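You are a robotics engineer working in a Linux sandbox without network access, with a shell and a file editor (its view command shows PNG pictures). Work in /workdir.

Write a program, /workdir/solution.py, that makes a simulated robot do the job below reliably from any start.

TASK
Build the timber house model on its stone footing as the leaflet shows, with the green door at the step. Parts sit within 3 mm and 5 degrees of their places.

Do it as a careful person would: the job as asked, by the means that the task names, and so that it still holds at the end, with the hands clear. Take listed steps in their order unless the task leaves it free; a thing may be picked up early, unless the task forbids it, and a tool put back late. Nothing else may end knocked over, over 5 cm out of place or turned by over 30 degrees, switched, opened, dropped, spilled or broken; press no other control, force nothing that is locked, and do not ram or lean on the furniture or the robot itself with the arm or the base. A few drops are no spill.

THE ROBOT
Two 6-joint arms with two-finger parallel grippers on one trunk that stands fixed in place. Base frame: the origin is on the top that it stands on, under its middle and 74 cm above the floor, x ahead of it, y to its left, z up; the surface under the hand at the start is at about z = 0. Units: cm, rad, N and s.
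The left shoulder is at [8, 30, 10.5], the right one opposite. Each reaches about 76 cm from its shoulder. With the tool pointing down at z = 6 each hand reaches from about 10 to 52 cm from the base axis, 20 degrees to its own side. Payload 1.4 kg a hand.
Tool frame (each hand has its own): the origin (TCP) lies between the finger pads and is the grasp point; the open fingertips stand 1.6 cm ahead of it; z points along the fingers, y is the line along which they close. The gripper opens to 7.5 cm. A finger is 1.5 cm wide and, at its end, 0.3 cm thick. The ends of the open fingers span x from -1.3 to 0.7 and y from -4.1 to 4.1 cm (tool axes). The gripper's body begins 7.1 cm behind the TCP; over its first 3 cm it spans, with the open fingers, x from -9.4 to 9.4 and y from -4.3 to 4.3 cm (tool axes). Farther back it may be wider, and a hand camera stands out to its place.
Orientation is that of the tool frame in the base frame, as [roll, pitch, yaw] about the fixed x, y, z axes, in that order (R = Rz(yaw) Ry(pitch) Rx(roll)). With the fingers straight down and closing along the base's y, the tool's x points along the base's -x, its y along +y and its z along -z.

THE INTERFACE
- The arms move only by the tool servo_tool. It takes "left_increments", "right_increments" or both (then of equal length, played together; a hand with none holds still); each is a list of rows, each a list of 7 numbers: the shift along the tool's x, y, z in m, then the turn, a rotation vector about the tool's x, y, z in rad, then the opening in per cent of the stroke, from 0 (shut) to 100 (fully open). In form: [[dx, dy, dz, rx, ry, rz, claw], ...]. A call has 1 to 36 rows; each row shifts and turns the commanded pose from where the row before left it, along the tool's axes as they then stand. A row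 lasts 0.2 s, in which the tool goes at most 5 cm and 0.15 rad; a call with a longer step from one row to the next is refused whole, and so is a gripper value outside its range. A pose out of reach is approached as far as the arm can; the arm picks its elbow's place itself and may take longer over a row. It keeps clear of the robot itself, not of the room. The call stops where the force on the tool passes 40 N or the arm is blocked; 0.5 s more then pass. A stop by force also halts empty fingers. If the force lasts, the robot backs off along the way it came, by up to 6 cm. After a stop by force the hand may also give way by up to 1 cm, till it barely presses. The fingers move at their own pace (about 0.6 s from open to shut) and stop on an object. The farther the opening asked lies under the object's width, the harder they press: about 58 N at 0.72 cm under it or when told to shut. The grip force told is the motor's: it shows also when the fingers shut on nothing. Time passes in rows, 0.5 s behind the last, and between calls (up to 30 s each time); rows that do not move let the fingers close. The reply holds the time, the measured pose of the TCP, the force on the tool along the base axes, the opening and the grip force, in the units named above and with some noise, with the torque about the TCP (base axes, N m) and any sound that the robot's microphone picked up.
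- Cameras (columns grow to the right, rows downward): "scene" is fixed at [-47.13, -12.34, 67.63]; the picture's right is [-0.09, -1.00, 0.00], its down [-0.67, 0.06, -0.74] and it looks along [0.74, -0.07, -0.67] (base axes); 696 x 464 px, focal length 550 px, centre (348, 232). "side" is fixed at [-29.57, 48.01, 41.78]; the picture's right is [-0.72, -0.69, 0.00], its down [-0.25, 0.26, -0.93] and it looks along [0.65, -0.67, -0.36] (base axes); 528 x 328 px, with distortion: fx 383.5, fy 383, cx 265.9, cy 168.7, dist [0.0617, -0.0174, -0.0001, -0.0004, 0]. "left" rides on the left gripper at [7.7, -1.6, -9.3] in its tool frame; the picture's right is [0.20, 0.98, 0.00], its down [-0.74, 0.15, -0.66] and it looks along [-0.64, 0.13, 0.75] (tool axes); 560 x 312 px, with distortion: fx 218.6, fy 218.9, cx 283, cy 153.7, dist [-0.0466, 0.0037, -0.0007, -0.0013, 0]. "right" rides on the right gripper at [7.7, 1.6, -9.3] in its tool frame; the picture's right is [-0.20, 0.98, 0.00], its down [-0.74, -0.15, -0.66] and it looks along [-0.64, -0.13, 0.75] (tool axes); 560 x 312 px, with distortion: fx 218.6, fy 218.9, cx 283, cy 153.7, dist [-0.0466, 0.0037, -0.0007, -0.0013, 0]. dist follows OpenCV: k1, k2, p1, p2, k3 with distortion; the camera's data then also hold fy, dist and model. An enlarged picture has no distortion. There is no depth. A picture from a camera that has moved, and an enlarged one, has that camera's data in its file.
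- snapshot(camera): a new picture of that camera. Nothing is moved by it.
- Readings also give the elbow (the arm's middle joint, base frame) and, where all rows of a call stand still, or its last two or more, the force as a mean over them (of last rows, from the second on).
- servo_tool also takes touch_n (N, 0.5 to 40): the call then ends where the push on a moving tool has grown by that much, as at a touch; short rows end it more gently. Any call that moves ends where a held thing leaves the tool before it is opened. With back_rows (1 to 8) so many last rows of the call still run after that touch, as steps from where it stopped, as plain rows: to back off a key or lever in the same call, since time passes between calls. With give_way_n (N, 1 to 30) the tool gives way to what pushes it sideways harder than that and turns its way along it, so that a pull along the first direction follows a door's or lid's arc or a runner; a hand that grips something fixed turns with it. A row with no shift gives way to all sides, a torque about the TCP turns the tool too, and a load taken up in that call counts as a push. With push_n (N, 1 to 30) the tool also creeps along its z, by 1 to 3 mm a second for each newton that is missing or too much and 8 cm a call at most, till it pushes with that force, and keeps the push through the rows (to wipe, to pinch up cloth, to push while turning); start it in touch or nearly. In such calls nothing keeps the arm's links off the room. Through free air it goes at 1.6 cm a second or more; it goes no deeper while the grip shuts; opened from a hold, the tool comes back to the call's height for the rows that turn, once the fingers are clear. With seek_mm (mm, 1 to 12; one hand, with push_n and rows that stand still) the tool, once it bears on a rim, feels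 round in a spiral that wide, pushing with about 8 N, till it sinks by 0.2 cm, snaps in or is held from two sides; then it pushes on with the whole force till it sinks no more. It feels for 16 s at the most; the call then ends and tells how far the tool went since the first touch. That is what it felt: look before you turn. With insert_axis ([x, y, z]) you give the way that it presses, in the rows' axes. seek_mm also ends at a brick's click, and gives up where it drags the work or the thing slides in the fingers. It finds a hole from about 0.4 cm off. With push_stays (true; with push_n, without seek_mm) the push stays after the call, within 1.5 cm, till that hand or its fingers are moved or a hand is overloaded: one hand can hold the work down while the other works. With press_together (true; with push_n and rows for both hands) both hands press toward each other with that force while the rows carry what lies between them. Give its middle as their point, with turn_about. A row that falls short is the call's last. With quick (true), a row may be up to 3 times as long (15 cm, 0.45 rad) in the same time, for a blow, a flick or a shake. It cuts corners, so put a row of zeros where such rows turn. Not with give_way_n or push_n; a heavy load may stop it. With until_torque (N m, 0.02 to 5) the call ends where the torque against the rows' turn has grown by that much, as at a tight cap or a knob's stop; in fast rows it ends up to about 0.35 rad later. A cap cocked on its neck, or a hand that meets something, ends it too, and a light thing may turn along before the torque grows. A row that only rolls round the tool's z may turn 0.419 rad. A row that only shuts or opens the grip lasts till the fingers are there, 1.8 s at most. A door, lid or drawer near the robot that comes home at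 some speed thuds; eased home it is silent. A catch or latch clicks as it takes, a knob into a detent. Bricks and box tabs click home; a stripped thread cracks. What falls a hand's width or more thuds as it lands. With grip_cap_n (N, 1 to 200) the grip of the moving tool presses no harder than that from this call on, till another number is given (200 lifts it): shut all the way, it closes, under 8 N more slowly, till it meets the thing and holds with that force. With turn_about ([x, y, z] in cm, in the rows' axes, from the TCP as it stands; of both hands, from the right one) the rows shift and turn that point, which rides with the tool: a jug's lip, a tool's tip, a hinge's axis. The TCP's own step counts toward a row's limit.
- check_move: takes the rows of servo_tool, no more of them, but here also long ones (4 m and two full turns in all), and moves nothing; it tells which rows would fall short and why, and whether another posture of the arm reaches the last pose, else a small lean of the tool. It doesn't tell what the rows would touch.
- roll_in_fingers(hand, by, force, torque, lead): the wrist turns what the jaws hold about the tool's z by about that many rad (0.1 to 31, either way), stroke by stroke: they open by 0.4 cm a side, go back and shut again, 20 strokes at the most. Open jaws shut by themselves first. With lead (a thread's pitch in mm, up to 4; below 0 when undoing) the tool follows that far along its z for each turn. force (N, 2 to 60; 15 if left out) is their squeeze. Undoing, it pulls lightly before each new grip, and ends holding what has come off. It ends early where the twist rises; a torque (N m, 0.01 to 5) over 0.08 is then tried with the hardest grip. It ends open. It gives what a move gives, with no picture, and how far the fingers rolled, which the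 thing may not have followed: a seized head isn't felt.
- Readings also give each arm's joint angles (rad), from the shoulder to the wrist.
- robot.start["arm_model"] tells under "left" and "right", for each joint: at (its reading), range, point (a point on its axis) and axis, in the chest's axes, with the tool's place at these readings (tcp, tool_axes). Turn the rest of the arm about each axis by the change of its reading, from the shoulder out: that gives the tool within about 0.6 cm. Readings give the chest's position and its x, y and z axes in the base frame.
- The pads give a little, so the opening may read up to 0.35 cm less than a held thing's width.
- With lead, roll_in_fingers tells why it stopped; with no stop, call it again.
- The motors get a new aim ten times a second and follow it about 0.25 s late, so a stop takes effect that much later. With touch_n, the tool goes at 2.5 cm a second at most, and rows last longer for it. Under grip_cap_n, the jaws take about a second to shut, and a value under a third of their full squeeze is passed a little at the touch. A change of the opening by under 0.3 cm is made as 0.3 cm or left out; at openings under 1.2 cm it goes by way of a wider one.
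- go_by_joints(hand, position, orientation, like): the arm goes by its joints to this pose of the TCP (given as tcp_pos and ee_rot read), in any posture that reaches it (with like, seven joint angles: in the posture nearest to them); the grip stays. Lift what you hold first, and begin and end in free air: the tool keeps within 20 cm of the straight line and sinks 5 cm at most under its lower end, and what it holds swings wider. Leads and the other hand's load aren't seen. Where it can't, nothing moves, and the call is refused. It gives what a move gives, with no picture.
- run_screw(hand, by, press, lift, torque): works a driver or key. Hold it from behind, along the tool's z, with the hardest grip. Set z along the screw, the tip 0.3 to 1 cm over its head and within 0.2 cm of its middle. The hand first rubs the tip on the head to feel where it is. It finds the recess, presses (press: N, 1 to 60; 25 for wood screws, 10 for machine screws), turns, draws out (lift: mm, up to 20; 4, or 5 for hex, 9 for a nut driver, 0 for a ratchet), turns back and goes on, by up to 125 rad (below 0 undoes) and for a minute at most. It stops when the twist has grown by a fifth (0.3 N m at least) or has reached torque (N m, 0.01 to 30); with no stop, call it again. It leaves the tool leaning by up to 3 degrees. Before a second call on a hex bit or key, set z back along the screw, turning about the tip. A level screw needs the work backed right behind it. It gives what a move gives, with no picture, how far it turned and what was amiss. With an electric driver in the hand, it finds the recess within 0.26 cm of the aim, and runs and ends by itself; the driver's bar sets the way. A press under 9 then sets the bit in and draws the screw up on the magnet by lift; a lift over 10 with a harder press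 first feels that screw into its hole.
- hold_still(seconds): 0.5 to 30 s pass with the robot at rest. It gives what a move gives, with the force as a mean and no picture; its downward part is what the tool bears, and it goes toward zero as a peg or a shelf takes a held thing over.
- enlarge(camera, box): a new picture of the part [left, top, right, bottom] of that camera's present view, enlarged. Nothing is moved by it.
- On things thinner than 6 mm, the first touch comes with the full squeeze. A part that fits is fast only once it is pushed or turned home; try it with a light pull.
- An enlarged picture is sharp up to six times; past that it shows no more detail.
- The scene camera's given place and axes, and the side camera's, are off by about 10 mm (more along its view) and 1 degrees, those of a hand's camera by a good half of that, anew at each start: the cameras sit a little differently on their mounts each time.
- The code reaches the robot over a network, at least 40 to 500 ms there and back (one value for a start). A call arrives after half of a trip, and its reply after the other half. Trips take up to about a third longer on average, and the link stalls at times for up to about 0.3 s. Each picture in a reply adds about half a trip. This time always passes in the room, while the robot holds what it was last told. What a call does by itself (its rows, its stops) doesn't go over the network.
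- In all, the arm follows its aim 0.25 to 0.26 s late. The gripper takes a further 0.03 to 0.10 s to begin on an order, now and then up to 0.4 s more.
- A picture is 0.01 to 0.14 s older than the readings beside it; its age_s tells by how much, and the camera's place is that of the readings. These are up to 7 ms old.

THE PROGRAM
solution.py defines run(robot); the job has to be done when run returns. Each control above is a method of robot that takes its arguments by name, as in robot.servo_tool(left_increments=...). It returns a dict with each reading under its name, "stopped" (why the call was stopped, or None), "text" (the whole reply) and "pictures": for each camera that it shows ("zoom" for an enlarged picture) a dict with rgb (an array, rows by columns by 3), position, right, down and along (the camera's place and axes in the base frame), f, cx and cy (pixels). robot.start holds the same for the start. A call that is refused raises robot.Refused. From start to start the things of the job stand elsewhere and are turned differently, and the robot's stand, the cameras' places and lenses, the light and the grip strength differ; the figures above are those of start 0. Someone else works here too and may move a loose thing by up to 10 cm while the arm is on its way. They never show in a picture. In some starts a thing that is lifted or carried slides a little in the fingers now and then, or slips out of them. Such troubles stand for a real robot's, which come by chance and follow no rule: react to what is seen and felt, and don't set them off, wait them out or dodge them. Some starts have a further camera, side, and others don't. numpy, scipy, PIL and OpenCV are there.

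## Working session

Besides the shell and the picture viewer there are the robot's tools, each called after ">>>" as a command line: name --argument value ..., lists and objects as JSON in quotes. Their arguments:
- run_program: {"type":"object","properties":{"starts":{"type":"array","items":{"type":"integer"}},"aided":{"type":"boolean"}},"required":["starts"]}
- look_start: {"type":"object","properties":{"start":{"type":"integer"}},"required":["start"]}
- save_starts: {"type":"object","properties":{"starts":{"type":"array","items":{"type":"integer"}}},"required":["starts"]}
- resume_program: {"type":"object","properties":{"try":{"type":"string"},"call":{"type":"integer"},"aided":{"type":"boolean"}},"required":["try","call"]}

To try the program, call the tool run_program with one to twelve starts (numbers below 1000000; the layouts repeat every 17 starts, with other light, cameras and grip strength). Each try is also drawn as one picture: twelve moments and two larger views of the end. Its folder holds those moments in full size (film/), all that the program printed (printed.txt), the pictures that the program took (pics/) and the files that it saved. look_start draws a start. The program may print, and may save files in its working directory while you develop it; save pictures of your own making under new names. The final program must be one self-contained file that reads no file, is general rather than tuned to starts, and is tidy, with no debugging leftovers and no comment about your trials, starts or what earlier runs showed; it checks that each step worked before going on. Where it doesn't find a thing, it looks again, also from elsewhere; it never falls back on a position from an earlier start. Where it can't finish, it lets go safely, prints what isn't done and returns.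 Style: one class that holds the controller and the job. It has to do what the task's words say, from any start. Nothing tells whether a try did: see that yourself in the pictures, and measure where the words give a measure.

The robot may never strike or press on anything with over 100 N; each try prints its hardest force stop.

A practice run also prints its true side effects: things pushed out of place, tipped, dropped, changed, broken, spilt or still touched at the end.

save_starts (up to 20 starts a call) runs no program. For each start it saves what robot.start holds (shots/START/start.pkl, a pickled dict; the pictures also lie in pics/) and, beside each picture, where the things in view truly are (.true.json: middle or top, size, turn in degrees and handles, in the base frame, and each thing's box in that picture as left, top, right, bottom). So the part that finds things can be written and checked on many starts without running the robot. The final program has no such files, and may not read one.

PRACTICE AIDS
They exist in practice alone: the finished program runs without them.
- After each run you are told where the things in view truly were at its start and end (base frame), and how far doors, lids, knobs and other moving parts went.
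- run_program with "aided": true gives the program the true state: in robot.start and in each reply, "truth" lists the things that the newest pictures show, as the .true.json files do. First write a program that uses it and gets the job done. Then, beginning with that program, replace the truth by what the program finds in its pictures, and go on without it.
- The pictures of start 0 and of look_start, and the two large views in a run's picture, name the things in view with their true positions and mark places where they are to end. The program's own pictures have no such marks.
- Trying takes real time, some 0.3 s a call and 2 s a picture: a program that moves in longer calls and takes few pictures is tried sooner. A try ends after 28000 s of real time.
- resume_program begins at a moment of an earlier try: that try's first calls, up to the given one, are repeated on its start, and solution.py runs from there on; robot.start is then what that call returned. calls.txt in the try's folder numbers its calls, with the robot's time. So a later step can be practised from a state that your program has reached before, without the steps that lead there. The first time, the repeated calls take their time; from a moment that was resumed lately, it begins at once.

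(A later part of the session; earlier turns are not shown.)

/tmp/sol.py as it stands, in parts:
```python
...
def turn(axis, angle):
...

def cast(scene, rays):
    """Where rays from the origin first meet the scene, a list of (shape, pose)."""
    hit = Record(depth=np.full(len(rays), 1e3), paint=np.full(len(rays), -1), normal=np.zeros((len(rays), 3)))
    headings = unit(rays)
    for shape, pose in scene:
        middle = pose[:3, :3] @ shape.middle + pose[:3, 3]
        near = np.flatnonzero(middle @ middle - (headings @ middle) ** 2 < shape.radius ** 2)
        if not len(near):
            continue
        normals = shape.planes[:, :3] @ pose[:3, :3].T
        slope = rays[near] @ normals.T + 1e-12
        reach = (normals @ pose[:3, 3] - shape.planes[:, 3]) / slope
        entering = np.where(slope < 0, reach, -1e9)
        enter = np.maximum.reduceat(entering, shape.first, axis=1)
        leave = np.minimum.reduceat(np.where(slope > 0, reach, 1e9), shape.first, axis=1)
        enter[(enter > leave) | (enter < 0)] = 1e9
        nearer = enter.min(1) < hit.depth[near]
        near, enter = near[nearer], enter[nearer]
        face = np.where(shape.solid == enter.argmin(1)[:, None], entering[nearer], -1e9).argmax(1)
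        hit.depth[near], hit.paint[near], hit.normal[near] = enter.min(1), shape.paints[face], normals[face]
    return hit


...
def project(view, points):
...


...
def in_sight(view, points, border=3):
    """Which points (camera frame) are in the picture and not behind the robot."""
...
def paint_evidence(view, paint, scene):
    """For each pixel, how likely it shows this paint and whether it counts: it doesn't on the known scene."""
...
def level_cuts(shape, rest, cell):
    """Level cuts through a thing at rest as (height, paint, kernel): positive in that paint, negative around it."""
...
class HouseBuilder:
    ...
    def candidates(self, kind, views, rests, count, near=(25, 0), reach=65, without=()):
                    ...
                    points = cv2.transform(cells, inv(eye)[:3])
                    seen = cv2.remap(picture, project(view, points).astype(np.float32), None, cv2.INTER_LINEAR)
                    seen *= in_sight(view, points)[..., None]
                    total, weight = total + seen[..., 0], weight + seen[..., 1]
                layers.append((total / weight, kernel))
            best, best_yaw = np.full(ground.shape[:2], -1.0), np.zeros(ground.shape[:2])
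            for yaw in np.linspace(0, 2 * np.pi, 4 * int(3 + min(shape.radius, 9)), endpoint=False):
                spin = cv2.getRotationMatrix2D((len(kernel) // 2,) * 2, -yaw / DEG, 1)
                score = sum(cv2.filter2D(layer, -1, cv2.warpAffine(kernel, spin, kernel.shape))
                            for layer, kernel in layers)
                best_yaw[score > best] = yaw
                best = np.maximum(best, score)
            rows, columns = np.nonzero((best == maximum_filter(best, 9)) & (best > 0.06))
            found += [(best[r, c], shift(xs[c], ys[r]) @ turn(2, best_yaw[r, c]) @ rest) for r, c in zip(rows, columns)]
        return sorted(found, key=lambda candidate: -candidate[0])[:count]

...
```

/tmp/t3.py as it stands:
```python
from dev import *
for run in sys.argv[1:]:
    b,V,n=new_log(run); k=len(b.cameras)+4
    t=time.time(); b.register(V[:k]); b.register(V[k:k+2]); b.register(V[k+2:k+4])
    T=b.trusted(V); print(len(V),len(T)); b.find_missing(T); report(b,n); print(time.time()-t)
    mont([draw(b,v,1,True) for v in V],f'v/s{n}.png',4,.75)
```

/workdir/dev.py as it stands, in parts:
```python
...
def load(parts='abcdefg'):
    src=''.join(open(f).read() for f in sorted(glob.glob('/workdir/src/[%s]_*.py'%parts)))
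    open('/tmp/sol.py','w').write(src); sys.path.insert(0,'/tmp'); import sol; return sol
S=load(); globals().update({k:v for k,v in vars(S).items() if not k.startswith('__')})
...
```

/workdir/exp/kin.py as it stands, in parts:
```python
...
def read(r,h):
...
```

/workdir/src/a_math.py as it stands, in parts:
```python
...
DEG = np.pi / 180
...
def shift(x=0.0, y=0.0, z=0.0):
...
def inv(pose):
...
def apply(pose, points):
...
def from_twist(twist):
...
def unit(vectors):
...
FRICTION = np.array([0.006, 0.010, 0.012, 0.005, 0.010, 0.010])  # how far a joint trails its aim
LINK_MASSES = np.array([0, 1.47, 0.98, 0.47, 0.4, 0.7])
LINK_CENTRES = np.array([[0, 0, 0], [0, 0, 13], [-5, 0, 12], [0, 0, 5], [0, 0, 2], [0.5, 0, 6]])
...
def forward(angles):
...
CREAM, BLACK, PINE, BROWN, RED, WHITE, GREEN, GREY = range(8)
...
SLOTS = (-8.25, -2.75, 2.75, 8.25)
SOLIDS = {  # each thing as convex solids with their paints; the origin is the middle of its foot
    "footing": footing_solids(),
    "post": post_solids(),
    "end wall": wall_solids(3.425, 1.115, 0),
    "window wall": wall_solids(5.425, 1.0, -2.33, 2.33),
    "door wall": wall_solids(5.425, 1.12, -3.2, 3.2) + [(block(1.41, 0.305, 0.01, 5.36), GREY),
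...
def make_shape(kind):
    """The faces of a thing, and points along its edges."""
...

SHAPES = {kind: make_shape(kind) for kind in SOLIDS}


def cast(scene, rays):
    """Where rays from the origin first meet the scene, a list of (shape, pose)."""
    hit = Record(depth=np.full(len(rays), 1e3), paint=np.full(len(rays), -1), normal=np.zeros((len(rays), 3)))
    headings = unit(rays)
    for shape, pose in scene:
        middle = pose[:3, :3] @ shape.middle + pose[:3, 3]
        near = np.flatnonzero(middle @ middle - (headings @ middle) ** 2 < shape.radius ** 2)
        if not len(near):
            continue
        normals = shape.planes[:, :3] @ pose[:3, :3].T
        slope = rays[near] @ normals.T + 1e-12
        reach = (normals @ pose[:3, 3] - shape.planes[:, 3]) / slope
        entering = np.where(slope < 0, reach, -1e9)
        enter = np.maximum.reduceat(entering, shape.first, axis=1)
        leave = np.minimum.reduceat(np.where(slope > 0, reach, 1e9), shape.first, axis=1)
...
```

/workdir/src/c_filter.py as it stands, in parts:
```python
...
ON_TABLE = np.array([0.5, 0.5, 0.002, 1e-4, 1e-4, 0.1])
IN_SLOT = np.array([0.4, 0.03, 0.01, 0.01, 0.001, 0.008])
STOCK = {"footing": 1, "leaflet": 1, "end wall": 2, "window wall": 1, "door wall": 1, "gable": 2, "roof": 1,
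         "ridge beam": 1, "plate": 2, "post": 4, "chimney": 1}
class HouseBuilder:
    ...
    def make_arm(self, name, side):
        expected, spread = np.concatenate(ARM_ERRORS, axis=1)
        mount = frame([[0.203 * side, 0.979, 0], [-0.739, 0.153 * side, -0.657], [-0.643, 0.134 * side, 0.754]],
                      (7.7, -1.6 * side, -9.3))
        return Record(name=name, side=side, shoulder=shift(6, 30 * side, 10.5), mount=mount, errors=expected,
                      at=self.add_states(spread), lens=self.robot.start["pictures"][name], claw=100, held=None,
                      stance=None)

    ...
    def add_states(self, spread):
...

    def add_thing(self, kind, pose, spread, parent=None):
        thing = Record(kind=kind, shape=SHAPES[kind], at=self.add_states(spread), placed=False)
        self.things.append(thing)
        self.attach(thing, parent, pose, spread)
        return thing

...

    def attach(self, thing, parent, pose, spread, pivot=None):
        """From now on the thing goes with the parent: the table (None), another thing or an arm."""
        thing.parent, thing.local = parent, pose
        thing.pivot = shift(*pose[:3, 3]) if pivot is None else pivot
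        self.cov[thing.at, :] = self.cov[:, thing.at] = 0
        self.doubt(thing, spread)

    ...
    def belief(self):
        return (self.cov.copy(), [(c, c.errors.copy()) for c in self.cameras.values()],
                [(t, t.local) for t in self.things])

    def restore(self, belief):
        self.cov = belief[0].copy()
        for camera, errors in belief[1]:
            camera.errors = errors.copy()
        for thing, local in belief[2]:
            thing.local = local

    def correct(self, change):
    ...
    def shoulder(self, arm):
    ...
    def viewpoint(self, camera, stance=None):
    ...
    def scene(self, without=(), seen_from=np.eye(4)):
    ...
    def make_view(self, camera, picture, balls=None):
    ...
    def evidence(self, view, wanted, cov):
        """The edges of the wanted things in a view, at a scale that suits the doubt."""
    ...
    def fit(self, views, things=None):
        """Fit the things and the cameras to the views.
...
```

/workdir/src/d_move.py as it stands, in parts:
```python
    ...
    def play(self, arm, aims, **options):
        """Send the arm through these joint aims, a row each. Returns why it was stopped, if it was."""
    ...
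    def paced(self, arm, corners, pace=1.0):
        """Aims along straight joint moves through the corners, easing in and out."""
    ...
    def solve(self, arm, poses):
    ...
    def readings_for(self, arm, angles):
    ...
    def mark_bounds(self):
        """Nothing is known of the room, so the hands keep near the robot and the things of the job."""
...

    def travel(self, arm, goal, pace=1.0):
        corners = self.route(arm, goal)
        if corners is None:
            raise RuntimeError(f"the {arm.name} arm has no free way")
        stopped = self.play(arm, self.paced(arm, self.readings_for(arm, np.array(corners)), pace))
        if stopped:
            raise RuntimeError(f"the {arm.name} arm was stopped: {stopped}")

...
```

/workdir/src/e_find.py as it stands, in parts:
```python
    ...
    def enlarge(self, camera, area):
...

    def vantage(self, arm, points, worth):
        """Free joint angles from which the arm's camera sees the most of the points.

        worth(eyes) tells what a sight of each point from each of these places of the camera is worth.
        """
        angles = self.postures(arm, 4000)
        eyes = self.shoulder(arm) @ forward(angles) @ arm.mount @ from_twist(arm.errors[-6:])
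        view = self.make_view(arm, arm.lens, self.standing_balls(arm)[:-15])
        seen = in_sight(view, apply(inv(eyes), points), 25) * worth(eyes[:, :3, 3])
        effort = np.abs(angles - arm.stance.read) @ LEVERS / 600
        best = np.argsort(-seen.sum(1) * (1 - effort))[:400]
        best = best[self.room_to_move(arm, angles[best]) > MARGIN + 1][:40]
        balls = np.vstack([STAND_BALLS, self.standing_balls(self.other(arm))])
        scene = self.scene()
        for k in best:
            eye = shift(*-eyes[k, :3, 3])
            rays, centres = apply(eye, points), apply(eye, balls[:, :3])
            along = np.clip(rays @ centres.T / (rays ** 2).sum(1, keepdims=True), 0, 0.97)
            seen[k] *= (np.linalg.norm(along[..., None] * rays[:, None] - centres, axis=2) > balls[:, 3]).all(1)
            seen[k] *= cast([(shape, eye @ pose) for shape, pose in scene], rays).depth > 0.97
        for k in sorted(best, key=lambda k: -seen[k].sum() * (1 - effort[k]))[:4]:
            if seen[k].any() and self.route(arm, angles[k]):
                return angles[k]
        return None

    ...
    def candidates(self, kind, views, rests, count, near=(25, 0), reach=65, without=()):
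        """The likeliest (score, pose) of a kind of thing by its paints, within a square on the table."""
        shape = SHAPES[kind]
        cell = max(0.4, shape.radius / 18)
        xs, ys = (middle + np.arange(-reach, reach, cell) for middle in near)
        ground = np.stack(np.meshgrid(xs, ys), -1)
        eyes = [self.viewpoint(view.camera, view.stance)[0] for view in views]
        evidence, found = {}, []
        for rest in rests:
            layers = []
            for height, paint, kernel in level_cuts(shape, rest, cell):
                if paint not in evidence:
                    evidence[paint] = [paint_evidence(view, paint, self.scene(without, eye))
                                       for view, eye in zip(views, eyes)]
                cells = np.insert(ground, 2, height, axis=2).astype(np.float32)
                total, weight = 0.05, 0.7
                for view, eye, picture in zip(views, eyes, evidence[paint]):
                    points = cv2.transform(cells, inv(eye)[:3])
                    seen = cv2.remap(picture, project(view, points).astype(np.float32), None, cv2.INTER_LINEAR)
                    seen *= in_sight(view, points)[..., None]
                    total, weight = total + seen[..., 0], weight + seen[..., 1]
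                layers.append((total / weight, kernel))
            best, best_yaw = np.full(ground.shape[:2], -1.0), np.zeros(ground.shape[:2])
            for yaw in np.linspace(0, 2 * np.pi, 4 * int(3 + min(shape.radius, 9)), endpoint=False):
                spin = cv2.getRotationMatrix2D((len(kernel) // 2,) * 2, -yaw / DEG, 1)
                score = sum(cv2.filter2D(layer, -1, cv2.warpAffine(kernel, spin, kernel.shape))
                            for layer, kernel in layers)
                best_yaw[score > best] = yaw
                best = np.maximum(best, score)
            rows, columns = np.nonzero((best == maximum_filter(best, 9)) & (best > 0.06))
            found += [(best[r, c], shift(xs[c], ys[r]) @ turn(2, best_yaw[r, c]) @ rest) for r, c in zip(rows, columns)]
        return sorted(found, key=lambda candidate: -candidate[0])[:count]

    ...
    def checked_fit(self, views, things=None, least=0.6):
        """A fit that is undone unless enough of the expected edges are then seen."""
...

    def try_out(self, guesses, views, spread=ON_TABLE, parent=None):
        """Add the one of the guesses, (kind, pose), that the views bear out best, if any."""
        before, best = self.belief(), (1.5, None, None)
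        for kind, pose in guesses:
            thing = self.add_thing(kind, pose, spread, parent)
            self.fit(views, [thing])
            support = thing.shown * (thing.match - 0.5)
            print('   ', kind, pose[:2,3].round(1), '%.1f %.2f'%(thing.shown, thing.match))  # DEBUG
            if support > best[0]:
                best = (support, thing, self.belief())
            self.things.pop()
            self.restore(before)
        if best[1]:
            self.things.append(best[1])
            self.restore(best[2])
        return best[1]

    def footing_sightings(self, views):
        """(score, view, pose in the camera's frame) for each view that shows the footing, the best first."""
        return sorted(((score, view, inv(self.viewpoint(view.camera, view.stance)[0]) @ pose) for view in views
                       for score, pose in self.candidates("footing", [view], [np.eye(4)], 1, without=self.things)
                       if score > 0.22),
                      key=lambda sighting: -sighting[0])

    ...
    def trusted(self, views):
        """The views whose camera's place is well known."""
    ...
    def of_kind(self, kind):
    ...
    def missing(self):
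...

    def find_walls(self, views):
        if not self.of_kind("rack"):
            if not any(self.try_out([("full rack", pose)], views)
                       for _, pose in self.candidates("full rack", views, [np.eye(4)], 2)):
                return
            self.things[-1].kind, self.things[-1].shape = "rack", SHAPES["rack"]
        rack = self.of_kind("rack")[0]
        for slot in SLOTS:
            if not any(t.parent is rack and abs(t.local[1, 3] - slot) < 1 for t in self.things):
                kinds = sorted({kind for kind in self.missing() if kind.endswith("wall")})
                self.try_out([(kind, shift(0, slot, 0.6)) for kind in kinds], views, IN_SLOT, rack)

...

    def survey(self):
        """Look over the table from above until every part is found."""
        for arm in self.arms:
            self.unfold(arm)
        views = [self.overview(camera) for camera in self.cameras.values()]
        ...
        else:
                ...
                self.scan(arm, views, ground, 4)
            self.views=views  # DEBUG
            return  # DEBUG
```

```bash
cd /workdir && python - <<'EOF'
s=open('/workdir/src/c_filter.py').read()
i=s.index("    def add_thing(");j=s.index("    def attach(")
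s=s[:i]+'''    def add_thing(self, kind, pose=np.eye(4), spread=ON_TABLE):
        thing = Record(kind=kind, shape=SHAPES[kind], at=self.add_states(spread), goal=None, studied=False)
        self.things.append(thing)
        self.attach(thing, None, pose, spread)
        return thing

    def remove_thing(self, thing):
        self.things = [t for t in self.things if t is not thing]
        if thing.at.stop == len(self.cov):
            self.cov = self.cov[:-6, :-6]

'''+s[j:]
s=s.replace("[(t, t.local) for t in self.things])","[(t, vars(t).copy()) for t in self.things])")
s=s.replace("""        for thing, local in belief[2]:
            thing.local = local
""","""        for thing, fields in belief[2]:
            vars(thing).update(fields)
""")
s=s.replace("held=None,\n                      stance=None)","held=None,\n                      stance=None, leads=[])")
open('/workdir/src/c_filter.py','w').write(s)

s=open('/workdir/src/a_math.py').read()
s=s.replace("LINK_MASSES =","""LEAD = np.array([0.0035, 0.010, 0.0055, 0.005, 0.005, 0.0045])  # by how much its aim must lead a moving joint
LEAD_BIAS = np.array([0, -0.003, 0.0045, -0.004, 0, 0])
SIDEWAYS = np.array([True, False, False, False, True, True])    # the joints that rest in a plumb move
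LINK_MASSES =""")
s=s.replace('''SHAPES = {kind: make_shape(kind) for kind in SOLIDS}
''','''SHAPES = {kind: make_shape(kind) for kind in SOLIDS}


def other_rests(shape):
    """The ways in which a thing can lie on the table when it does not stand upright."""
    rests = []
    hull = ConvexHull(shape.corners).equations
    centre = np.average([c.mean(0) for c, _ in shape.solids], 0, [ConvexHull(c).volume for c, _ in shape.solids])
    for face in np.unique(hull.round(5), axis=0):
        rest = shift(z=-face[3]) @ from_twist(np.r_[0, 0, 0, Rotation.align_vectors([0, 0, -1], face[:3])[0].as_rotvec()])
        rest = shift(*-apply(rest, centre)[0, :2]) @ rest
        corners = apply(rest, shape.corners)
        foothold = -ConvexHull(corners[corners[:, 2] < 0.03, :2], qhull_options="QJ").equations[:, 2].max()
        if face[2] > -0.99 and foothold > 0.2 * apply(rest, centre)[0, 2]:
            rests.append(rest)
    return rests
''')
open('/workdir/src/a_math.py','w').write(s)

s=open('/workdir/src/d_move.py').read()
s=s.replace('''        stopped = self.play(arm, self.paced(arm, self.readings_for(arm, np.array(corners)), pace))
''','''        arm.leads = []
        stopped = self.play(arm, self.paced(arm, self.readings_for(arm, np.array(corners)), pace))
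''')
s=s.replace('''    def travel(self, arm, goal, pace=1.0):
''','''    def travel(self, arm, goal, pace=1.0):
        if np.abs(goal - self.angles(arm)).max() < 0.03:
            return
''')
s+='''
    def aims_for(self, arm, poses, ways):
        """The aims that bring the tool to these poses when the joints come moving these ways."""
        lead = LEAD_BIAS + ways * LEAD
        for earlier, seen in arm.leads[-4:]:
            lead = lead + (earlier == ways) * (seen - lead) * 0.5
        return self.readings_for(arm, self.solve(arm, poses)) + (1 + arm.errors[12:18]) * lead

    def plumb(self, arm, goal, step=0.7):
        """Move the tool straight up or down to the goal. Returns how far above it the tool stays."""
        way = shift(z=np.linspace(self.pose(arm)[2, 3] - goal[2, 3], 0, 2)) @ goal
        way = shift(z=(way[0, 2, 3] - goal[2, 3]) * np.linspace(1, 0, 3 + int(np.ptp(way[:, 2, 3]) / step))) @ goal
        ways = np.sign(np.gradient(self.solve(arm, way), axis=0))
        aims = np.where(SIDEWAYS, arm.aim, self.aims_for(arm, way, ways))[1:]
        if np.isnan(aims).any():
            raise RuntimeError(f"the {arm.name} arm does not reach")
        self.play(arm, aims)
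        return self.pose(arm)[2, 3] - goal[2, 3]

    def steer(self, arm, goal, points, tolerance, tries=6):
        """Come down onto the goal from just above, anew till the points (tool frame) are level with their places.

        The joints stick, so small corrections fail; each joint backs off and comes again from the same side.
        """
        wanted = self.solve(arm, goal)
        climb = self.solve(arm, shift(z=1.2) @ goal) - wanted
        if np.isnan(climb).any():
            raise RuntimeError(f"the {arm.name} arm does not reach")
        ways = np.where(SIDEWAYS, 1, -np.sign(climb))
        climb = np.where(SIDEWAYS, 0, -ways * np.maximum(np.abs(climb), 3.5 * LEAD))

        def miss(joints):
            angles = np.where(joints, self.angles(arm), wanted)
            offsets = apply(self.shoulder(arm) @ forward(angles), points) - apply(goal, points)
            return np.linalg.norm(offsets * [1, 1, 0.3], axis=1).max()

        for attempt in range(tries):
            if arm.leads and miss(True) < tolerance * (1 + 0.15 * attempt):
                break
            print('      steer', attempt, round(miss(True),2), round(miss(SIDEWAYS),2), ((self.angles(arm)-wanted)*1000).round(0))  # DEBUG
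            again = SIDEWAYS & np.array([not arm.leads or miss(joint) > 0.4 * tolerance for joint in np.eye(6, dtype=bool)])
            aim = np.where(SIDEWAYS & ~again, arm.aim, self.aims_for(arm, goal, ways))
            back = again * 4 * LEAD
            rows = [np.where(SIDEWAYS, arm.aim, aim + climb)] if np.abs(aim - arm.aim).max() < 0.05 else []
            rows += list(self.paced(arm, [aim + climb - back])) if not rows else []
            rows += [aim + climb - back * share for share in ((1, 1, 0.5, 0.2, 0) if again.any() else (0,))]
            rows += [aim + climb * share for share in (0.7, 0.4, 0.2, 0.07, 0)]
            stopped = self.play(arm, rows)
            if stopped:
                raise RuntimeError(f"the {arm.name} arm was stopped: {stopped}")
            arm.leads.append((ways * (again | ~SIDEWAYS), arm.aim - arm.stance.read))
        print('      steered', round(miss(True),2), ((self.angles(arm)-wanted)*1000).round(0))  # DEBUG
        return miss(True)
'''
open('/workdir/src/d_move.py','w').write(s)

s=open('/workdir/src/e_find.py').read()
s=s.replace("    def vantage(self, arm, points, worth):","""    def close_up(self, camera, points, border=1.0):
        \"\"\"An enlarged view of those of the points that the camera has in sight, if any.\"\"\"
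        view = self.make_view(camera, camera.lens)
        points = apply(inv(self.viewpoint(camera)[0]), points)
        points = points[in_sight(view, points, 8)]
        if len(points) < 3:
            return None
        size = np.array(view.rgb.shape[1::-1])
        pixels = project(view, points) - view.centre
        pixels = view.centre + pixels * (1 + camera.lens.get("dist", [0])[0] * (pixels ** 2).sum(1, keepdims=True) / view.focal ** 2)
        share = ((np.ptp(pixels, axis=0) + 2 * border * view.focal / points[:, 2].mean()) / size).max()
        half = size / 2 * np.clip(share, 1 / 5.5, 1)
        middle = np.clip((pixels.min(0) + pixels.max(0)) / 2, half, size - half)
        return self.enlarge(camera, (*(middle - half), *(middle + half)))

    def outline(self, thing):
        return apply(self.pose(thing), thing.shape.skin)

    def face(self, arm, points, others=(), without=(), elevation=50):
        \"\"\"Move the arm to where its camera sees the points from near, and not as the other eyes do.\"\"\"
        middle = points.mean(0)

        def worth(eyes):
            ways = unit(eyes - middle)
            value = np.exp(-((np.arcsin(ways[:, 2]) / DEG - elevation) / 35) ** 2)
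            value *= np.minimum((14 + np.ptp(points, axis=0).max() / 2) / np.linalg.norm(eyes - middle, axis=1), 1)
            for eye in others:
                value *= 1.03 - (ways @ unit(eye - middle)).clip(0) ** 3
            return value[:, None]

        angles = self.vantage(arm, points[::1 + len(points) // 40], worth, without)
        if angles is not None:
            self.travel(arm, angles)

    def eye(self, camera):
        return self.viewpoint(camera)[0][:3, 3]

    def vantage(self, arm, points, worth, without=()):""")
s=s.replace("        scene = self.scene()\n        for k in best:","        scene = self.scene(without)\n        for k in best:")
s=s.replace('''        evidence, found = {}, []
        for rest in rests:
            layers = []
            for height, paint, kernel in level_cuts(shape, rest, cell):
                if paint not in evidence:
                    evidence[paint] = [paint_evidence(view, paint, self.scene(without, eye))
                                       for view, eye in zip(views, eyes)]
                cells = np.insert(ground, 2, height, axis=2).astype(np.float32)
                total, weight = 0.05, 0.7
                for view, eye, picture in zip(views, eyes, evidence[paint]):
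                    points = cv2.transform(cells, inv(eye)[:3])
                    seen = cv2.remap(picture, project(view, points).astype(np.float32), None, cv2.INTER_LINEAR)
                    seen *= in_sight(view, points)[..., None]
                    total, weight = total + seen[..., 0], weight + seen[..., 1]
                layers.append((total / weight, kernel))
''','''        evidence, found = {}, []

        def layer(height, paint):
            if paint not in evidence:
                evidence[paint] = [paint_evidence(view, paint, self.scene(without, eye)) for view, eye in zip(views, eyes)]
            cells, total = np.insert(ground, 2, height, axis=2).astype(np.float32), np.float32([0.05, 0.7])
            for view, eye, picture in zip(views, eyes, evidence[paint]):
                points = cv2.transform(cells, inv(eye)[:3])
                seen = cv2.remap(picture, project(view, points).astype(np.float32), None, cv2.INTER_LINEAR)
                total = total + seen * in_sight(view, points)[..., None]
            return total[..., 0] / total[..., 1]

        on_table = cv2.GaussianBlur(np.float32(layer(0, GREY) > 0.2), (0, 0), (4 + shape.radius / 2) / cell)
        for rest in rests:
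            layers = [(layer(height, paint), kernel) for height, paint, kernel in level_cuts(shape, rest, cell)]
''')
s=s.replace("            rows, columns = np.nonzero(","            best *= np.minimum(on_table / 0.2, 1) if len(views) > 1 else 1\n            rows, columns = np.nonzero(")
i=s.index("    def try_out(");j=s.index("    def footing_sightings(")
s=s[:i]+'''    def family(self, thing):
        return [thing] + [t for t in self.things if t.parent is thing]

    def try_out(self, thing, guesses, views, spread=ON_TABLE, parent=None):
        """Take that one of the guesses at a thing, (kind, pose), which the views bear out best.

        Returns (support, pose) for each guess, the best first, or nothing where none holds.
        """
        before, outcomes = self.belief(), []
        for kind, pose in guesses:
            thing.kind, thing.shape = kind, SHAPES[kind]
            self.attach(thing, parent, pose, spread)
            self.fit(views, self.family(thing))
            print('   ', kind, pose[:3,3].round(1), '%.0f'%(np.arctan2(thing.local[1,0],thing.local[0,0])/DEG), '%.1f %.2f'%(thing.shown, thing.match))  # DEBUG
            outcomes.append((sum(t.shown * (t.match - 0.53) for t in self.family(thing)), thing.local, self.belief()))
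            self.restore(before)
        outcomes.sort(key=lambda outcome: -outcome[0])
        if not outcomes or outcomes[0][0] < 1:
            return []
        self.restore(outcomes[0][2])
        return [outcome[:2] for outcome in outcomes]

    def seek(self, thing, views, rests, near=(25, 0), reach=65):
        """Look for a thing on the table by its paints, and check the likeliest places by its edges."""
        found = self.candidates(thing.kind, views, rests, 4, near, reach, self.family(thing))
        print(thing.kind, [(round(float(s),2), p[:2,3].round(1).tolist()) for s,p in found])  # DEBUG
        while found:
            place = (found[0][1] @ [*thing.shape.middle, 1])
            here = [np.linalg.norm(pose @ [*thing.shape.middle, 1] - place) < 3 for _, pose in found]
            if self.try_out(thing, [(thing.kind, pose) for (_, pose), near in zip(found, here) if near], views):
                return True
            found = [candidate for candidate, near in zip(found, here) if not near]
        return False

'''+s[j:]
i=s.index("    def find_walls(");j=s.index("    def survey(")
s=s[:i]+'''    def find_new(self, kind, views, rests):
        thing = self.add_thing(kind, shift(z=-500))
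        if self.seek(thing, views, rests):
            return thing
        self.remove_thing(thing)
        return None

    def find_walls(self, views):
        if not self.of_kind("rack"):
            rack = self.find_new("full rack", views, [np.eye(4)])
            if not rack:
                return
            rack.kind, rack.shape = "rack", SHAPES["rack"]
        rack = self.of_kind("rack")[0]
        for slot in SLOTS:
            kinds = sorted({kind for kind in self.missing() if kind.endswith("wall")})
            if kinds and not any(abs(wall.local[1, 3] - slot) < 1 for wall in self.family(rack)[1:]):
                wall = self.add_thing(kinds[0])
                if not self.try_out(wall, [(kind, shift(0, slot, 0.6)) for kind in kinds], views, IN_SLOT, rack):
                    self.remove_thing(wall)

    def find_missing(self, views):
        for upright in (True, False):
            for kind in STOCK:
                if kind in self.missing() and kind.endswith("wall") and upright:
                    self.find_walls(views)
                elif kind != "leaflet" or upright:
                    rests = [np.eye(4)] if upright else other_rests(SHAPES[kind])
                    while kind in self.missing() and self.find_new(kind, views, rests):
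                        pass

'''+s[j:]
i=s.index("            self.views=views  # DEBUG")
s=s[:i]+'''            self.find_missing(self.trusted(views))
            self.mark_bounds()
            if not self.missing():
                break
        else:
            raise RuntimeError("not found: " + ", ".join(self.missing()))
        for view in views:
            if not any(view is trusted for trusted in self.trusted(views)):
                self.checked_fit([view])
        self.cov *= 4  # the views' errors are not as independent as the filter takes them to be
        self.headroom = 0.0
'''
open('/workdir/src/e_find.py','w').write(s)
EOF
cat > /tmp/t5.py <<'EOF'
from dev import *
for k in STOCK:
    if k in('leaflet','footing'): continue
    print(k,[(r[2,:3].round(2).tolist(), round(r[2,3],2)) for r in other_rests(SHAPES[k])])
EOF
./py /tmp/t5.py; (./py /tmp/t3.py 014_start34 014_start37 014_start42 > /tmp/o1 & ./py /tmp/t3.py 014_start48 014_start49 014_start35 > /tmp/o2; wait); grep -h -A1 gauge /tmp/o1 /tmp/o2; grep -A22 '^post' /tmp/o1 | head -32
```

```text
end wall [([0.0, 1.0, -0.0], np.float64(0.31)), ([0.0, -1.0, -0.0], np.float64(0.31)), ([0.0, 1.0, 0.0], np.float64(0.3)), ([0.0, 1.0, 0.0], np.float64(0.3)), ([0.0, 1.0, -0.0], np.float64(0.32)), ([0.0, -1.0, -0.0], np.float64(0.32)), ([0.0, -1.0, 0.0], np.float64(0.3)), ([0.0, -1.0, 0.0], np.float64(0.3)), ([-0.0, 1.0, -0.0], np.float64(0.31)), ([-0.0, -1.0, -0.0], np.float64(0.31))]
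window wall [([0.0, 1.0, 0.0], np.float64(0.31)), ([0.0, -1.0, 0.0], np.float64(0.31)), ([0.0, 1.0, 0.0], np.float64(0.3)), ([0.0, 1.0, 0.0], np.float64(0.3)), ([0.0, 1.0, -0.0], np.float64(0.32)), ([0.0, -1.0, -0.0], np.float64(0.32)), ([0.0, -1.0, 0.0], np.float64(0.3)), ([0.0, -1.0, 0.0], np.float64(0.3)), ([-0.0, 1.0, 0.0], np.float64(0.31)), ([-0.0, -1.0, 0.0], np.float64(0.31))]
door wall [([0.0, 1.0, -0.0], np.float64(0.32)), ([0.0, -1.0, -0.0], np.float64(0.32)), ([0.0, 1.0, 0.0], np.float64(0.31)), ([0.0, -1.0, 0.0], np.float64(0.31)), ([0.0, 1.0, 0.0], np.float64(0.31)), ([0.0, -1.0, 0.0], np.float64(0.31)), ([0.0, 1.0, -0.0], np.float64(0.32)), ([0.0, -1.0, -0.0], np.float64(0.32)), ([0.0, 1.0, 0.0], np.float64(0.31)), ([0.0, 1.0, -0.01], np.float64(0.34)), ([0.0, -1.0, -0.01], np.float64(0.34)), ([0.0, -1.0, 0.0], np.float64(0.31)), ([-0.0, 1.0, -0.0], np.float64(0.32)), ([-0.0, -1.0, -0.0], np.float64(0.32)), ([-0.0, 1.0, 0.0], np.float64(0.31)), ([-0.0, -1.0, 0.0], np.float64(0.31)), ([-0.0, 1.0, 0.0], np.float64(0.31)), ([-0.0, -1.0, 0.0], np.float64(0.31)), ([-0.0, 1.0, -0.0], np.float64(0.32)), ([-0.0, -1.0, -0.0], np.float64(0.32))]
gable [([0.99, 0.0, -0.17], np.float64(1.19)), ([-0.99, 0.0, -0.17], np.float64(1.19))]
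roof [([1.0, 0.0, 0.0], np.float64(8.6)), ([0.0, 0.69, -0.73], np.float64(5.28)), ([-0.0, 0.0, -1.0], np.float64(6.4)), ([0.0, -0.69, -0.73], np.float64(5.28)), ([-1.0, 0.0, 0.0], np.float64(8.6))]
ridge beam [([0.0, 1.0, 0.0], np.float64(0.6)), ([0.0, -1.0, 0.0], np.float64(0.6))]
plate [([0.0, 0.0, -1.0], np.float64(1.02)), ([0.0, -0.0, -1.0], np.float64(1.02)), ([0.0, 0.0, -1.0], np.float64(1.02)), ([0.0, -0.0, -1.0], np.float64(1.02)), ([0.0, 1.0, 0.0], np.float64(0.98)), ([0.0, 0.01, -1.0], np.float64(1.01)), ([-0.0, 0.0, -1.0], np.float64(1.0)), ([0.0, -0.01, -1.0], np.float64(1.01)), ([0.0, -1.0, 0.0], np.float64(0.98)), ([-0.0, 0.0, -1.0], np.float64(1.02)), ([-0.0, -0.0, -1.0], np.float64(1.02)), ([-0.0, 0.0, -1.0], np.float64(1.02)), ([-0.0, -0.0, -1.0], np.float64(1.02))]
post [([1.0, 0.0, 0.0], np.float64(1.0)), ([0.0, 1.0, 0.0], np.float64(1.0)), ([0.0, -1.0, 0.0], np.float64(1.0)), ([-1.0, 0.0, 0.0], np.float64(1.0))]
chimney [([1.0, 0.0, 0.0], np.float64(1.1)), ([0.01, 0.0, -1.0], np.float64(3.01)), ([0.0, 1.0, 0.0], np.float64(1.1)), ([0.0, 0.01, -1.0], np.float64(3.01)), ([-0.0, 0.0, -1.0], np.float64(3.0)), ([0.0, -0.01, -1.0], np.float64(3.01)), ([0.0, -1.0, 0.0], np.float64(1.1)), ([-0.01, 0.0, -1.0], np.float64(3.01)), ([-1.0, 0.0, 0.0], np.float64(1.1))]Traceback (most recent call last):
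  File "/tmp/t3.py", line 4, in <module>
    t=time.time(); b.register(V[:k]); b.register(V[k:k+2]); b.register(V[k+2:k+4])
                   ~~~~~~~~~~^^^^^^^
  File "/tmp/sol.py", line 1169, in register
    sightings = self.footing_sightings(views)
  File "/tmp/sol.py", line 1162, in footing_sightings
    return sorted(((score, view, inv(self.viewpoint(view.camera, view.stance)[0]) @ pose) for view in views
                   for score, pose in self.candidates("footing", [view], [np.eye(4)], 1, without=self.things)
                   if score > 0.22),
                  key=lambda sighting: -sighting[0])
  File "/tmp/sol.py", line 1163, in <genexpr>
    for score, pose in self.candidates("footing", [view], [np.eye(4)], 1, without=self.things)
                       ~~~~~~~~~~~~~~~^^^^^^^^^^^^^^^^^^^^^^^^^^^^^^^^^^^^^^^^^^^^^^^^^^^^^^^^
  File "/tmp/sol.py", line 1090, in candidates
    spin = cv2.getRotationMatrix2D((len(kernel) // 2,) * 2, -yaw / DEG, 1)
                                        ^^^^^^
NameError: name 'kernel' is not defined
Traceback (most recent call last):
  File "/tmp/t3.py", line 4, in <module>
    t=time.time(); b.register(V[:k]); b.register(V[k:k+2]); b.register(V[k+2:k+4])
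                   ~~~~~~~~~~^^^^^^^
  File "/tmp/sol.py", line 1169, in register
    sightings = self.footing_sightings(views)
  File "/tmp/sol.py", line 1162, in footing_sightings
    return sorted(((score, view, inv(self.viewpoint(view.camera, view.stance)[0]) @ pose) for view in views
  File "/tmp/sol.py", line 1163, in <genexpr>
    for score, pose in self.candidates("footing", [view], [np.eye(4)], 1, without=self.things)
                       ~~~~~~~~~~~~~~~^^^^^^^^^^^^^^^^^^^^^^^^^^^^^^^^^^^^^^^^^^^^^^^^^^^^^^^^
  File "/tmp/sol.py", line 1090, in candidates
    spin = cv2.getRotationMatrix2D((len(kernel) // 2,) * 2, -yaw / DEG, 1)
                                        ^^^^^^
NameError: name 'kernel' is not defined
```

```bash
cd /workdir && python - <<'EOF'
s=open('/workdir/src/a_math.py').read()
i=s.index("def other_rests(");j=s.index("def cast(")
s=s[:i]+'''FALLEN = {"gable": [(1, 99.7)], "roof": [(0, 136.6), (1, 90), (0, 180)], "footing": [], "leaflet": [], "rack": []}


def fallen_rests(kind):
    """The ways in which a thing can lie when it does not stand upright."""
    shape = SHAPES[kind]
    tipped = [turn(axis, angle * DEG) @ shift(*-shape.middle) for axis, angle in FALLEN.get(kind, [(0, 90)])]
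    return [shift(z=-apply(pose, shape.corners)[:, 2].min()) @ pose for pose in tipped]


'''+s[j:]
s=s.replace('''for kind in SOLIDS}


FALLEN''','''for kind in SOLIDS}
FALLEN''')
open('/workdir/src/a_math.py','w').write(s)
s=open('/workdir/src/e_find.py').read()
s=s.replace('''                elif kind != "leaflet" or upright:
                    rests = [np.eye(4)] if upright else other_rests(SHAPES[kind])
''','''                else:
                    rests = [np.eye(4)] if upright else fallen_rests(kind)
''')
s=s.replace("(len(kernel) // 2,) * 2","(len(layers[0][1]) // 2,) * 2")
s=s.replace("""score = sum(cv2.filter2D(layer, -1, cv2.warpAffine(kernel, spin, kernel.shape))
                            for layer, kernel in layers)""","""score = sum(cv2.filter2D(cut, -1, cv2.warpAffine(kernel, spin, kernel.shape)) for cut, kernel in layers)""")
open('/workdir/src/e_find.py','w').write(s)
EOF
sed -i "s#open('/tmp/sol.py','w').write(src); sys.path.insert(0,'/tmp'); import sol; return sol#d='/tmp/sol%d'%os.getpid(); os.makedirs(d,exist_ok=True); open(d+'/sol.py','w').write(src); sys.path.insert(0,d); import sol; return sol#" dev.py
(./py /tmp/t3.py 014_start34 014_start37 014_start42 > /tmp/o1 & ./py /tmp/t3.py 014_start48 014_start49 014_start35 > /tmp/o2; wait); grep -h -A1 gauge /tmp/o1 /tmp/o2; grep -A22 '^post' /tmp/o1 | head -28
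```

```text
34 footin 0.0/0|leaflet@[49.  1.]|rack 0.6/0|end wa 0.2/0|window 0.2/0|end wa 0.2/0|door w 0.2/0|gable 0.1/-1|gable 0.2/1|roof 0.1/-0|ridge  0.1/0|plate 0.2/0|plate 0.3/1|post 0.2/-3|post 0.1/2|post 0.1/8|post 74.5/21 BAD|chimne 0.4/24 BAD  [] gauge [ 1.66 -0.09  0.05]
45.097554206848145
--
37 footin 0.0/0|leaflet@[57. 20.]|rack 0.2/1|end wa 0.2/1|gable 0.3/-1|gable 0.2/-1|roof 0.1/0|ridge  0.1/1|plate 0.3/0|plate 0.4/1|post 0.3/41 BAD|post 0.8/24 BAD|post 0.8/-31 BAD|post 0.5/-0|chimne 0.2/1 MISSING ['end wall', 'window wall', 'door wall'] gauge [-1.36 -1.22 -0.01]
53.887659549713135
--
42 footin 0.0/0|leaflet@[61. 13.]|rack 0.5/-0|end wa 0.0/0|window 0.2/0|end wa 0.2/-0|door w 0.3/-0|gable 0.3/0|gable 0.3/0|roof 0.4/1|ridge  0.2/0|plate 0.2/0|plate 0.2/0|post 0.7/41 BAD|post 0.5/-35 BAD|post 0.3/-9|post 0.6/38 BAD|chimne 0.4/3  [] gauge [ 0.86 -1.08 -0.01]
50.88602423667908
--
48 footin 0.0/0|leafle 0.1/-0|rack 0.8/0|end wa 0.1/1|window 0.2/0|end wa 0.3/0|door w 0.2/0|gable 0.1/0|gable 0.1/1|roof 0.1/-1|ridge  13.8/11 BAD|plate 0.3/-1|plate 14.0/-10 BAD|post 0.3/-29 BAD|post 0.1/-5|post 0.1/-1|post 0.4/27 BAD|chimney@[ 57. -47.]  [] gauge [1.84 0.69 0.01]
46.64525818824768
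--
49 footin 0.0/0|leaflet@[60. -8.]|rack 0.3/-1|end wa 0.2/-1|window 0.3/-1|end wa 0.3/-1|door w 0.3/-1|gable 0.2/-1|gable 0.2/-1|roof 0.1/0|ridge  5.6/-2 BAD|plate 0.2/-0|plate 6.2/1 BAD|post 0.1/34 BAD|post 0.2/-0|post 0.6/31 BAD|chimne 0.2/13 BAD MISSING ['post'] gauge [0.35 0.57 0.01]
45.01426672935486
--
35 footin 0.0/0|leaflet@[61. 15.]|rack 0.1/0|end wa 0.1/0|window 0.1/-0|end wa 0.1/-0|door w 0.0/-0|gable 0.2/-2|gable 0.1/1|roof 0.2/0|ridge  0.1/0|plate 0.1/-0|plate 0.1/0|post 0.1/-2|post 0.3/5|post 0.3/33 BAD|post 0.2/-4|chimne 0.1/-2  [] gauge [ 0.63 -0.63 -0.  ]
52.2909140586853
post [(0.44, [8.4, -15.4]), (0.43, [-10.4, -7.0]), (0.41, [5.6, -9.0]), (0.26, [4.4, 4.6])]
    post [  8.4 -15.4   0. ] 57 88.9 0.79
post [(0.43, [-10.4, -7.0]), (0.42, [5.6, -9.0]), (0.26, [4.8, 4.6]), (0.25, [69.2, 29.4])]
    post [-10.4  -7.    0. ] -10 67.7 0.73
post [(0.42, [5.6, -9.0]), (0.26, [4.4, 4.6]), (0.24, [69.2, 29.4]), (0.23, [-6.8, -17.8])]
    post [ 5.6 -9.   0. ] -104 94.6 0.68
post [(0.26, [4.4, 4.6]), (0.24, [-6.8, -17.8]), (0.24, [69.2, 29.4]), (0.22, [7.6, 2.2])]
    post [4.4 4.6 0. ] 128 52.8 0.35
    post [ -6.8 -17.8   0. ] -90 94.2 0.16
    post [69.2 29.4  0. ] -1 22.3 0.66
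chimney [(0.19, [40.4, -49.8]), (0.13, [-33.6, 43.0]), (0.12, [-35.2, 55.8]), (0.11, [-27.2, 36.2])]
    chimney [ 40.4 -49.8   0. ] -148 23.9 0.77
34 footin 0.0/0|leaflet@[49.  1.]|rack 0.6/0|end wa 0.2/0|window 0.2/0|end wa 0.2/0|door w 0.2/0|gable 0.1/-1|gable 0.2/1|roof 0.1/-0|ridge  0.1/0|plate 0.2/0|plate 0.3/1|post 0.2/-3|post 0.1/2|post 0.1/8|post 74.5/21 BAD|chimne 0.4/24 BAD  [] gauge [ 1.66 -0.09  0.05]
45.097554206848145
[0.35, 0.32, 0.3, 0.24] ['left', 'right', 'left', 'side'] [True, True, True, False]
[0.37] ['left'] [True]
[0.35, 0.25] ['right', 'right'] [True, True]
20 18
leaflet [(0.13, [-8.9, 38.6]), (0.13, [-7.4, 26.8]), (0.12, [59.2, 22.3]), (0.1, [71.0, 26.8])]
    leaflet [-8.9 38.6  0. ] -87 85.4 0.10
    leaflet [-7.4 26.8  0. ] -75 146.4 0.19
    leaflet [59.2 22.3  0. ] 89 257.0 0.56
full rack [(0.2, [34.7, 42.6]), (0.15, [35.3, 36.9]), (0.14, [36.0, 47.7]), (0.11, [34.7, 31.2])]
    full rack [34.7 42.6  0. ] -5 213.7 0.61
    door wall [ 0.  -8.2  0.6] -0 107.9 0.20
    end wall [ 0.  -8.2  0.6] 0 64.3 0.72
    window wall [ 0.  -8.2  0.6] -0 105.8 0.31
    door wall [ 0.  -2.8  0.6] -0 95.9 0.41
```

```bash
cd /workdir && grep -A12 '^full rack' /tmp/o1 | sed -n 14,27p; grep -h -A4 '^ridge' /tmp/o2 | cut -c1-120| head -12; grep -h -A3 '^post' /tmp/o2 | tail -n +14 | head -30 | cut -c1-120
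```

```text
--
full rack [(0.2, [34.7, 42.6]), (0.15, [35.3, 36.9]), (0.14, [36.0, 47.7]), (0.11, [34.7, 31.2])]
    full rack [34.7 42.6  0. ] -5 213.7 0.61
    door wall [ 0.  -8.2  0.6] -0 107.9 0.20
    end wall [ 0.  -8.2  0.6] 0 64.3 0.72
    window wall [ 0.  -8.2  0.6] -0 105.8 0.31
    door wall [ 0.  -2.8  0.6] -0 95.9 0.41
    end wall [ 0.  -2.8  0.6] -0 60.3 0.38
    window wall [ 0.  -2.8  0.6] -0 92.6 0.50
    door wall [0.  2.8 0.6] 0 74.8 0.16
    end wall [0.  2.8 0.6] 0 40.4 0.50
    window wall [0.  2.8 0.6] 0 76.4 0.15
    door wall [0.  8.2 0.6] -0 58.9 0.49
    end wall [0.  8.2 0.6] -0 34.7 0.20
ridge beam [(0.58, [27.3, -35.2]), (0.48, [41.1, -38.0]), (0.46, [5.8, 3.2]), (0.42, [8.1, 0.0])]
    ridge beam [ 27.3 -35.2   0. ] -34 90.2 0.69
plate [(0.51, [24.4, -47.5]), (0.48, [41.1, -37.7]), (0.35, [6.5, 2.0]), (0.33, [-8.4, 36.1])]
    plate [ 24.4 -47.5   0. ] -11 46.1 0.85
plate [(0.49, [41.1, -37.7]), (0.35, [6.5, 2.0]), (0.32, [72.2, 40.4]), (0.32, [-8.4, 36.1])]
--
ridge beam [(0.53, [24.1, -28.8]), (0.53, [19.5, -20.1]), (0.48, [29.6, -26.5]), (0.35, [-9.3, -38.9])]
    ridge beam [ 24.1 -28.8   0. ] 90 86.7 0.70
plate [(0.67, [19.7, -19.3]), (0.54, [30.0, -27.0]), (0.33, [-9.7, -38.1]), (0.29, [1.8, -65.0])]
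    plate [ 19.7 -19.3   0. ] -98 122.1 0.73
plate [(0.53, [30.0, -27.0]), (0.32, [-9.7, -38.1]), (0.29, [1.8, -65.0]), (0.28, [87.6, -24.9])]
--
post [(0.4, [21.6, 13.0]), (0.34, [13.2, 18.2]), (0.28, [19.2, 31.4]), (0.19, [76.8, -27.0])]
    post [21.6 13.   0. ] -105 96.9 0.80
post [(0.34, [13.2, 18.2]), (0.29, [19.6, 31.4]), (0.2, [79.2, -26.6]), (0.19, [76.8, -27.0])]
    post [13.2 18.2  0. ] 118 68.8 0.51
    post [19.6 31.4  0. ] -52 36.2 0.58
post [(0.34, [13.2, 18.2]), (0.2, [79.6, -26.6]), (0.19, [76.8, -27.0]), (0.17, [73.6, 11.0])]
    post [13.2 18.2  0. ] 118 68.9 0.51
    post [ 79.6 -26.6   0. ] -94 4.0 0.56
    post [ 76.8 -27.    0. ] 90 0.5 0.13
--
post [(0.3, [11.9, -65.0]), (0.26, [12.1, 16.1]), (0.26, [4.5, -65.0]), (0.24, [86.0, -25.2])]
    post [ 11.9 -65.    1. ] 89 10.9 0.41
    post [12.1 16.1  1. ] 146 106.5 0.48
    post [  4.5 -65.    1. ] -88 11.1 0.19
--
post [(0.42, [19.2, 22.6]), (0.33, [15.6, 36.6]), (0.31, [22.8, 41.0]), (0.28, [28.0, 56.6])]
    post [19.2 22.6  0. ] -89 120.0 0.82
post [(0.33, [15.6, 36.6]), (0.31, [22.8, 41.0]), (0.29, [28.0, 57.0]), (0.2, [89.6, 15.0])]
    post [15.6 36.6  0. ] -99 46.7 0.75
post [(0.31, [22.8, 41.0]), (0.29, [28.0, 57.0]), (0.2, [89.6, 15.0]), (0.2, [-8.0, -52.6])]
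    post [22.8 41.   0. ] -87 46.0 0.65
post [(0.29, [28.0, 57.0]), (0.2, [89.6, 15.0]), (0.2, [-8.0, -52.6]), (0.19, [83.6, 9.4])]
    post [28. 57.  0.] -89 48.5 0.88
chimney [(0.2, [-40.0, -53.4]), (0.17, [26.4, -23.4]), (0.14, [66.4, 38.2]), (0.13, [58.4, 38.2])]
    chimney [-40.  -53.4   0. ] -144 1.4 0.34
```

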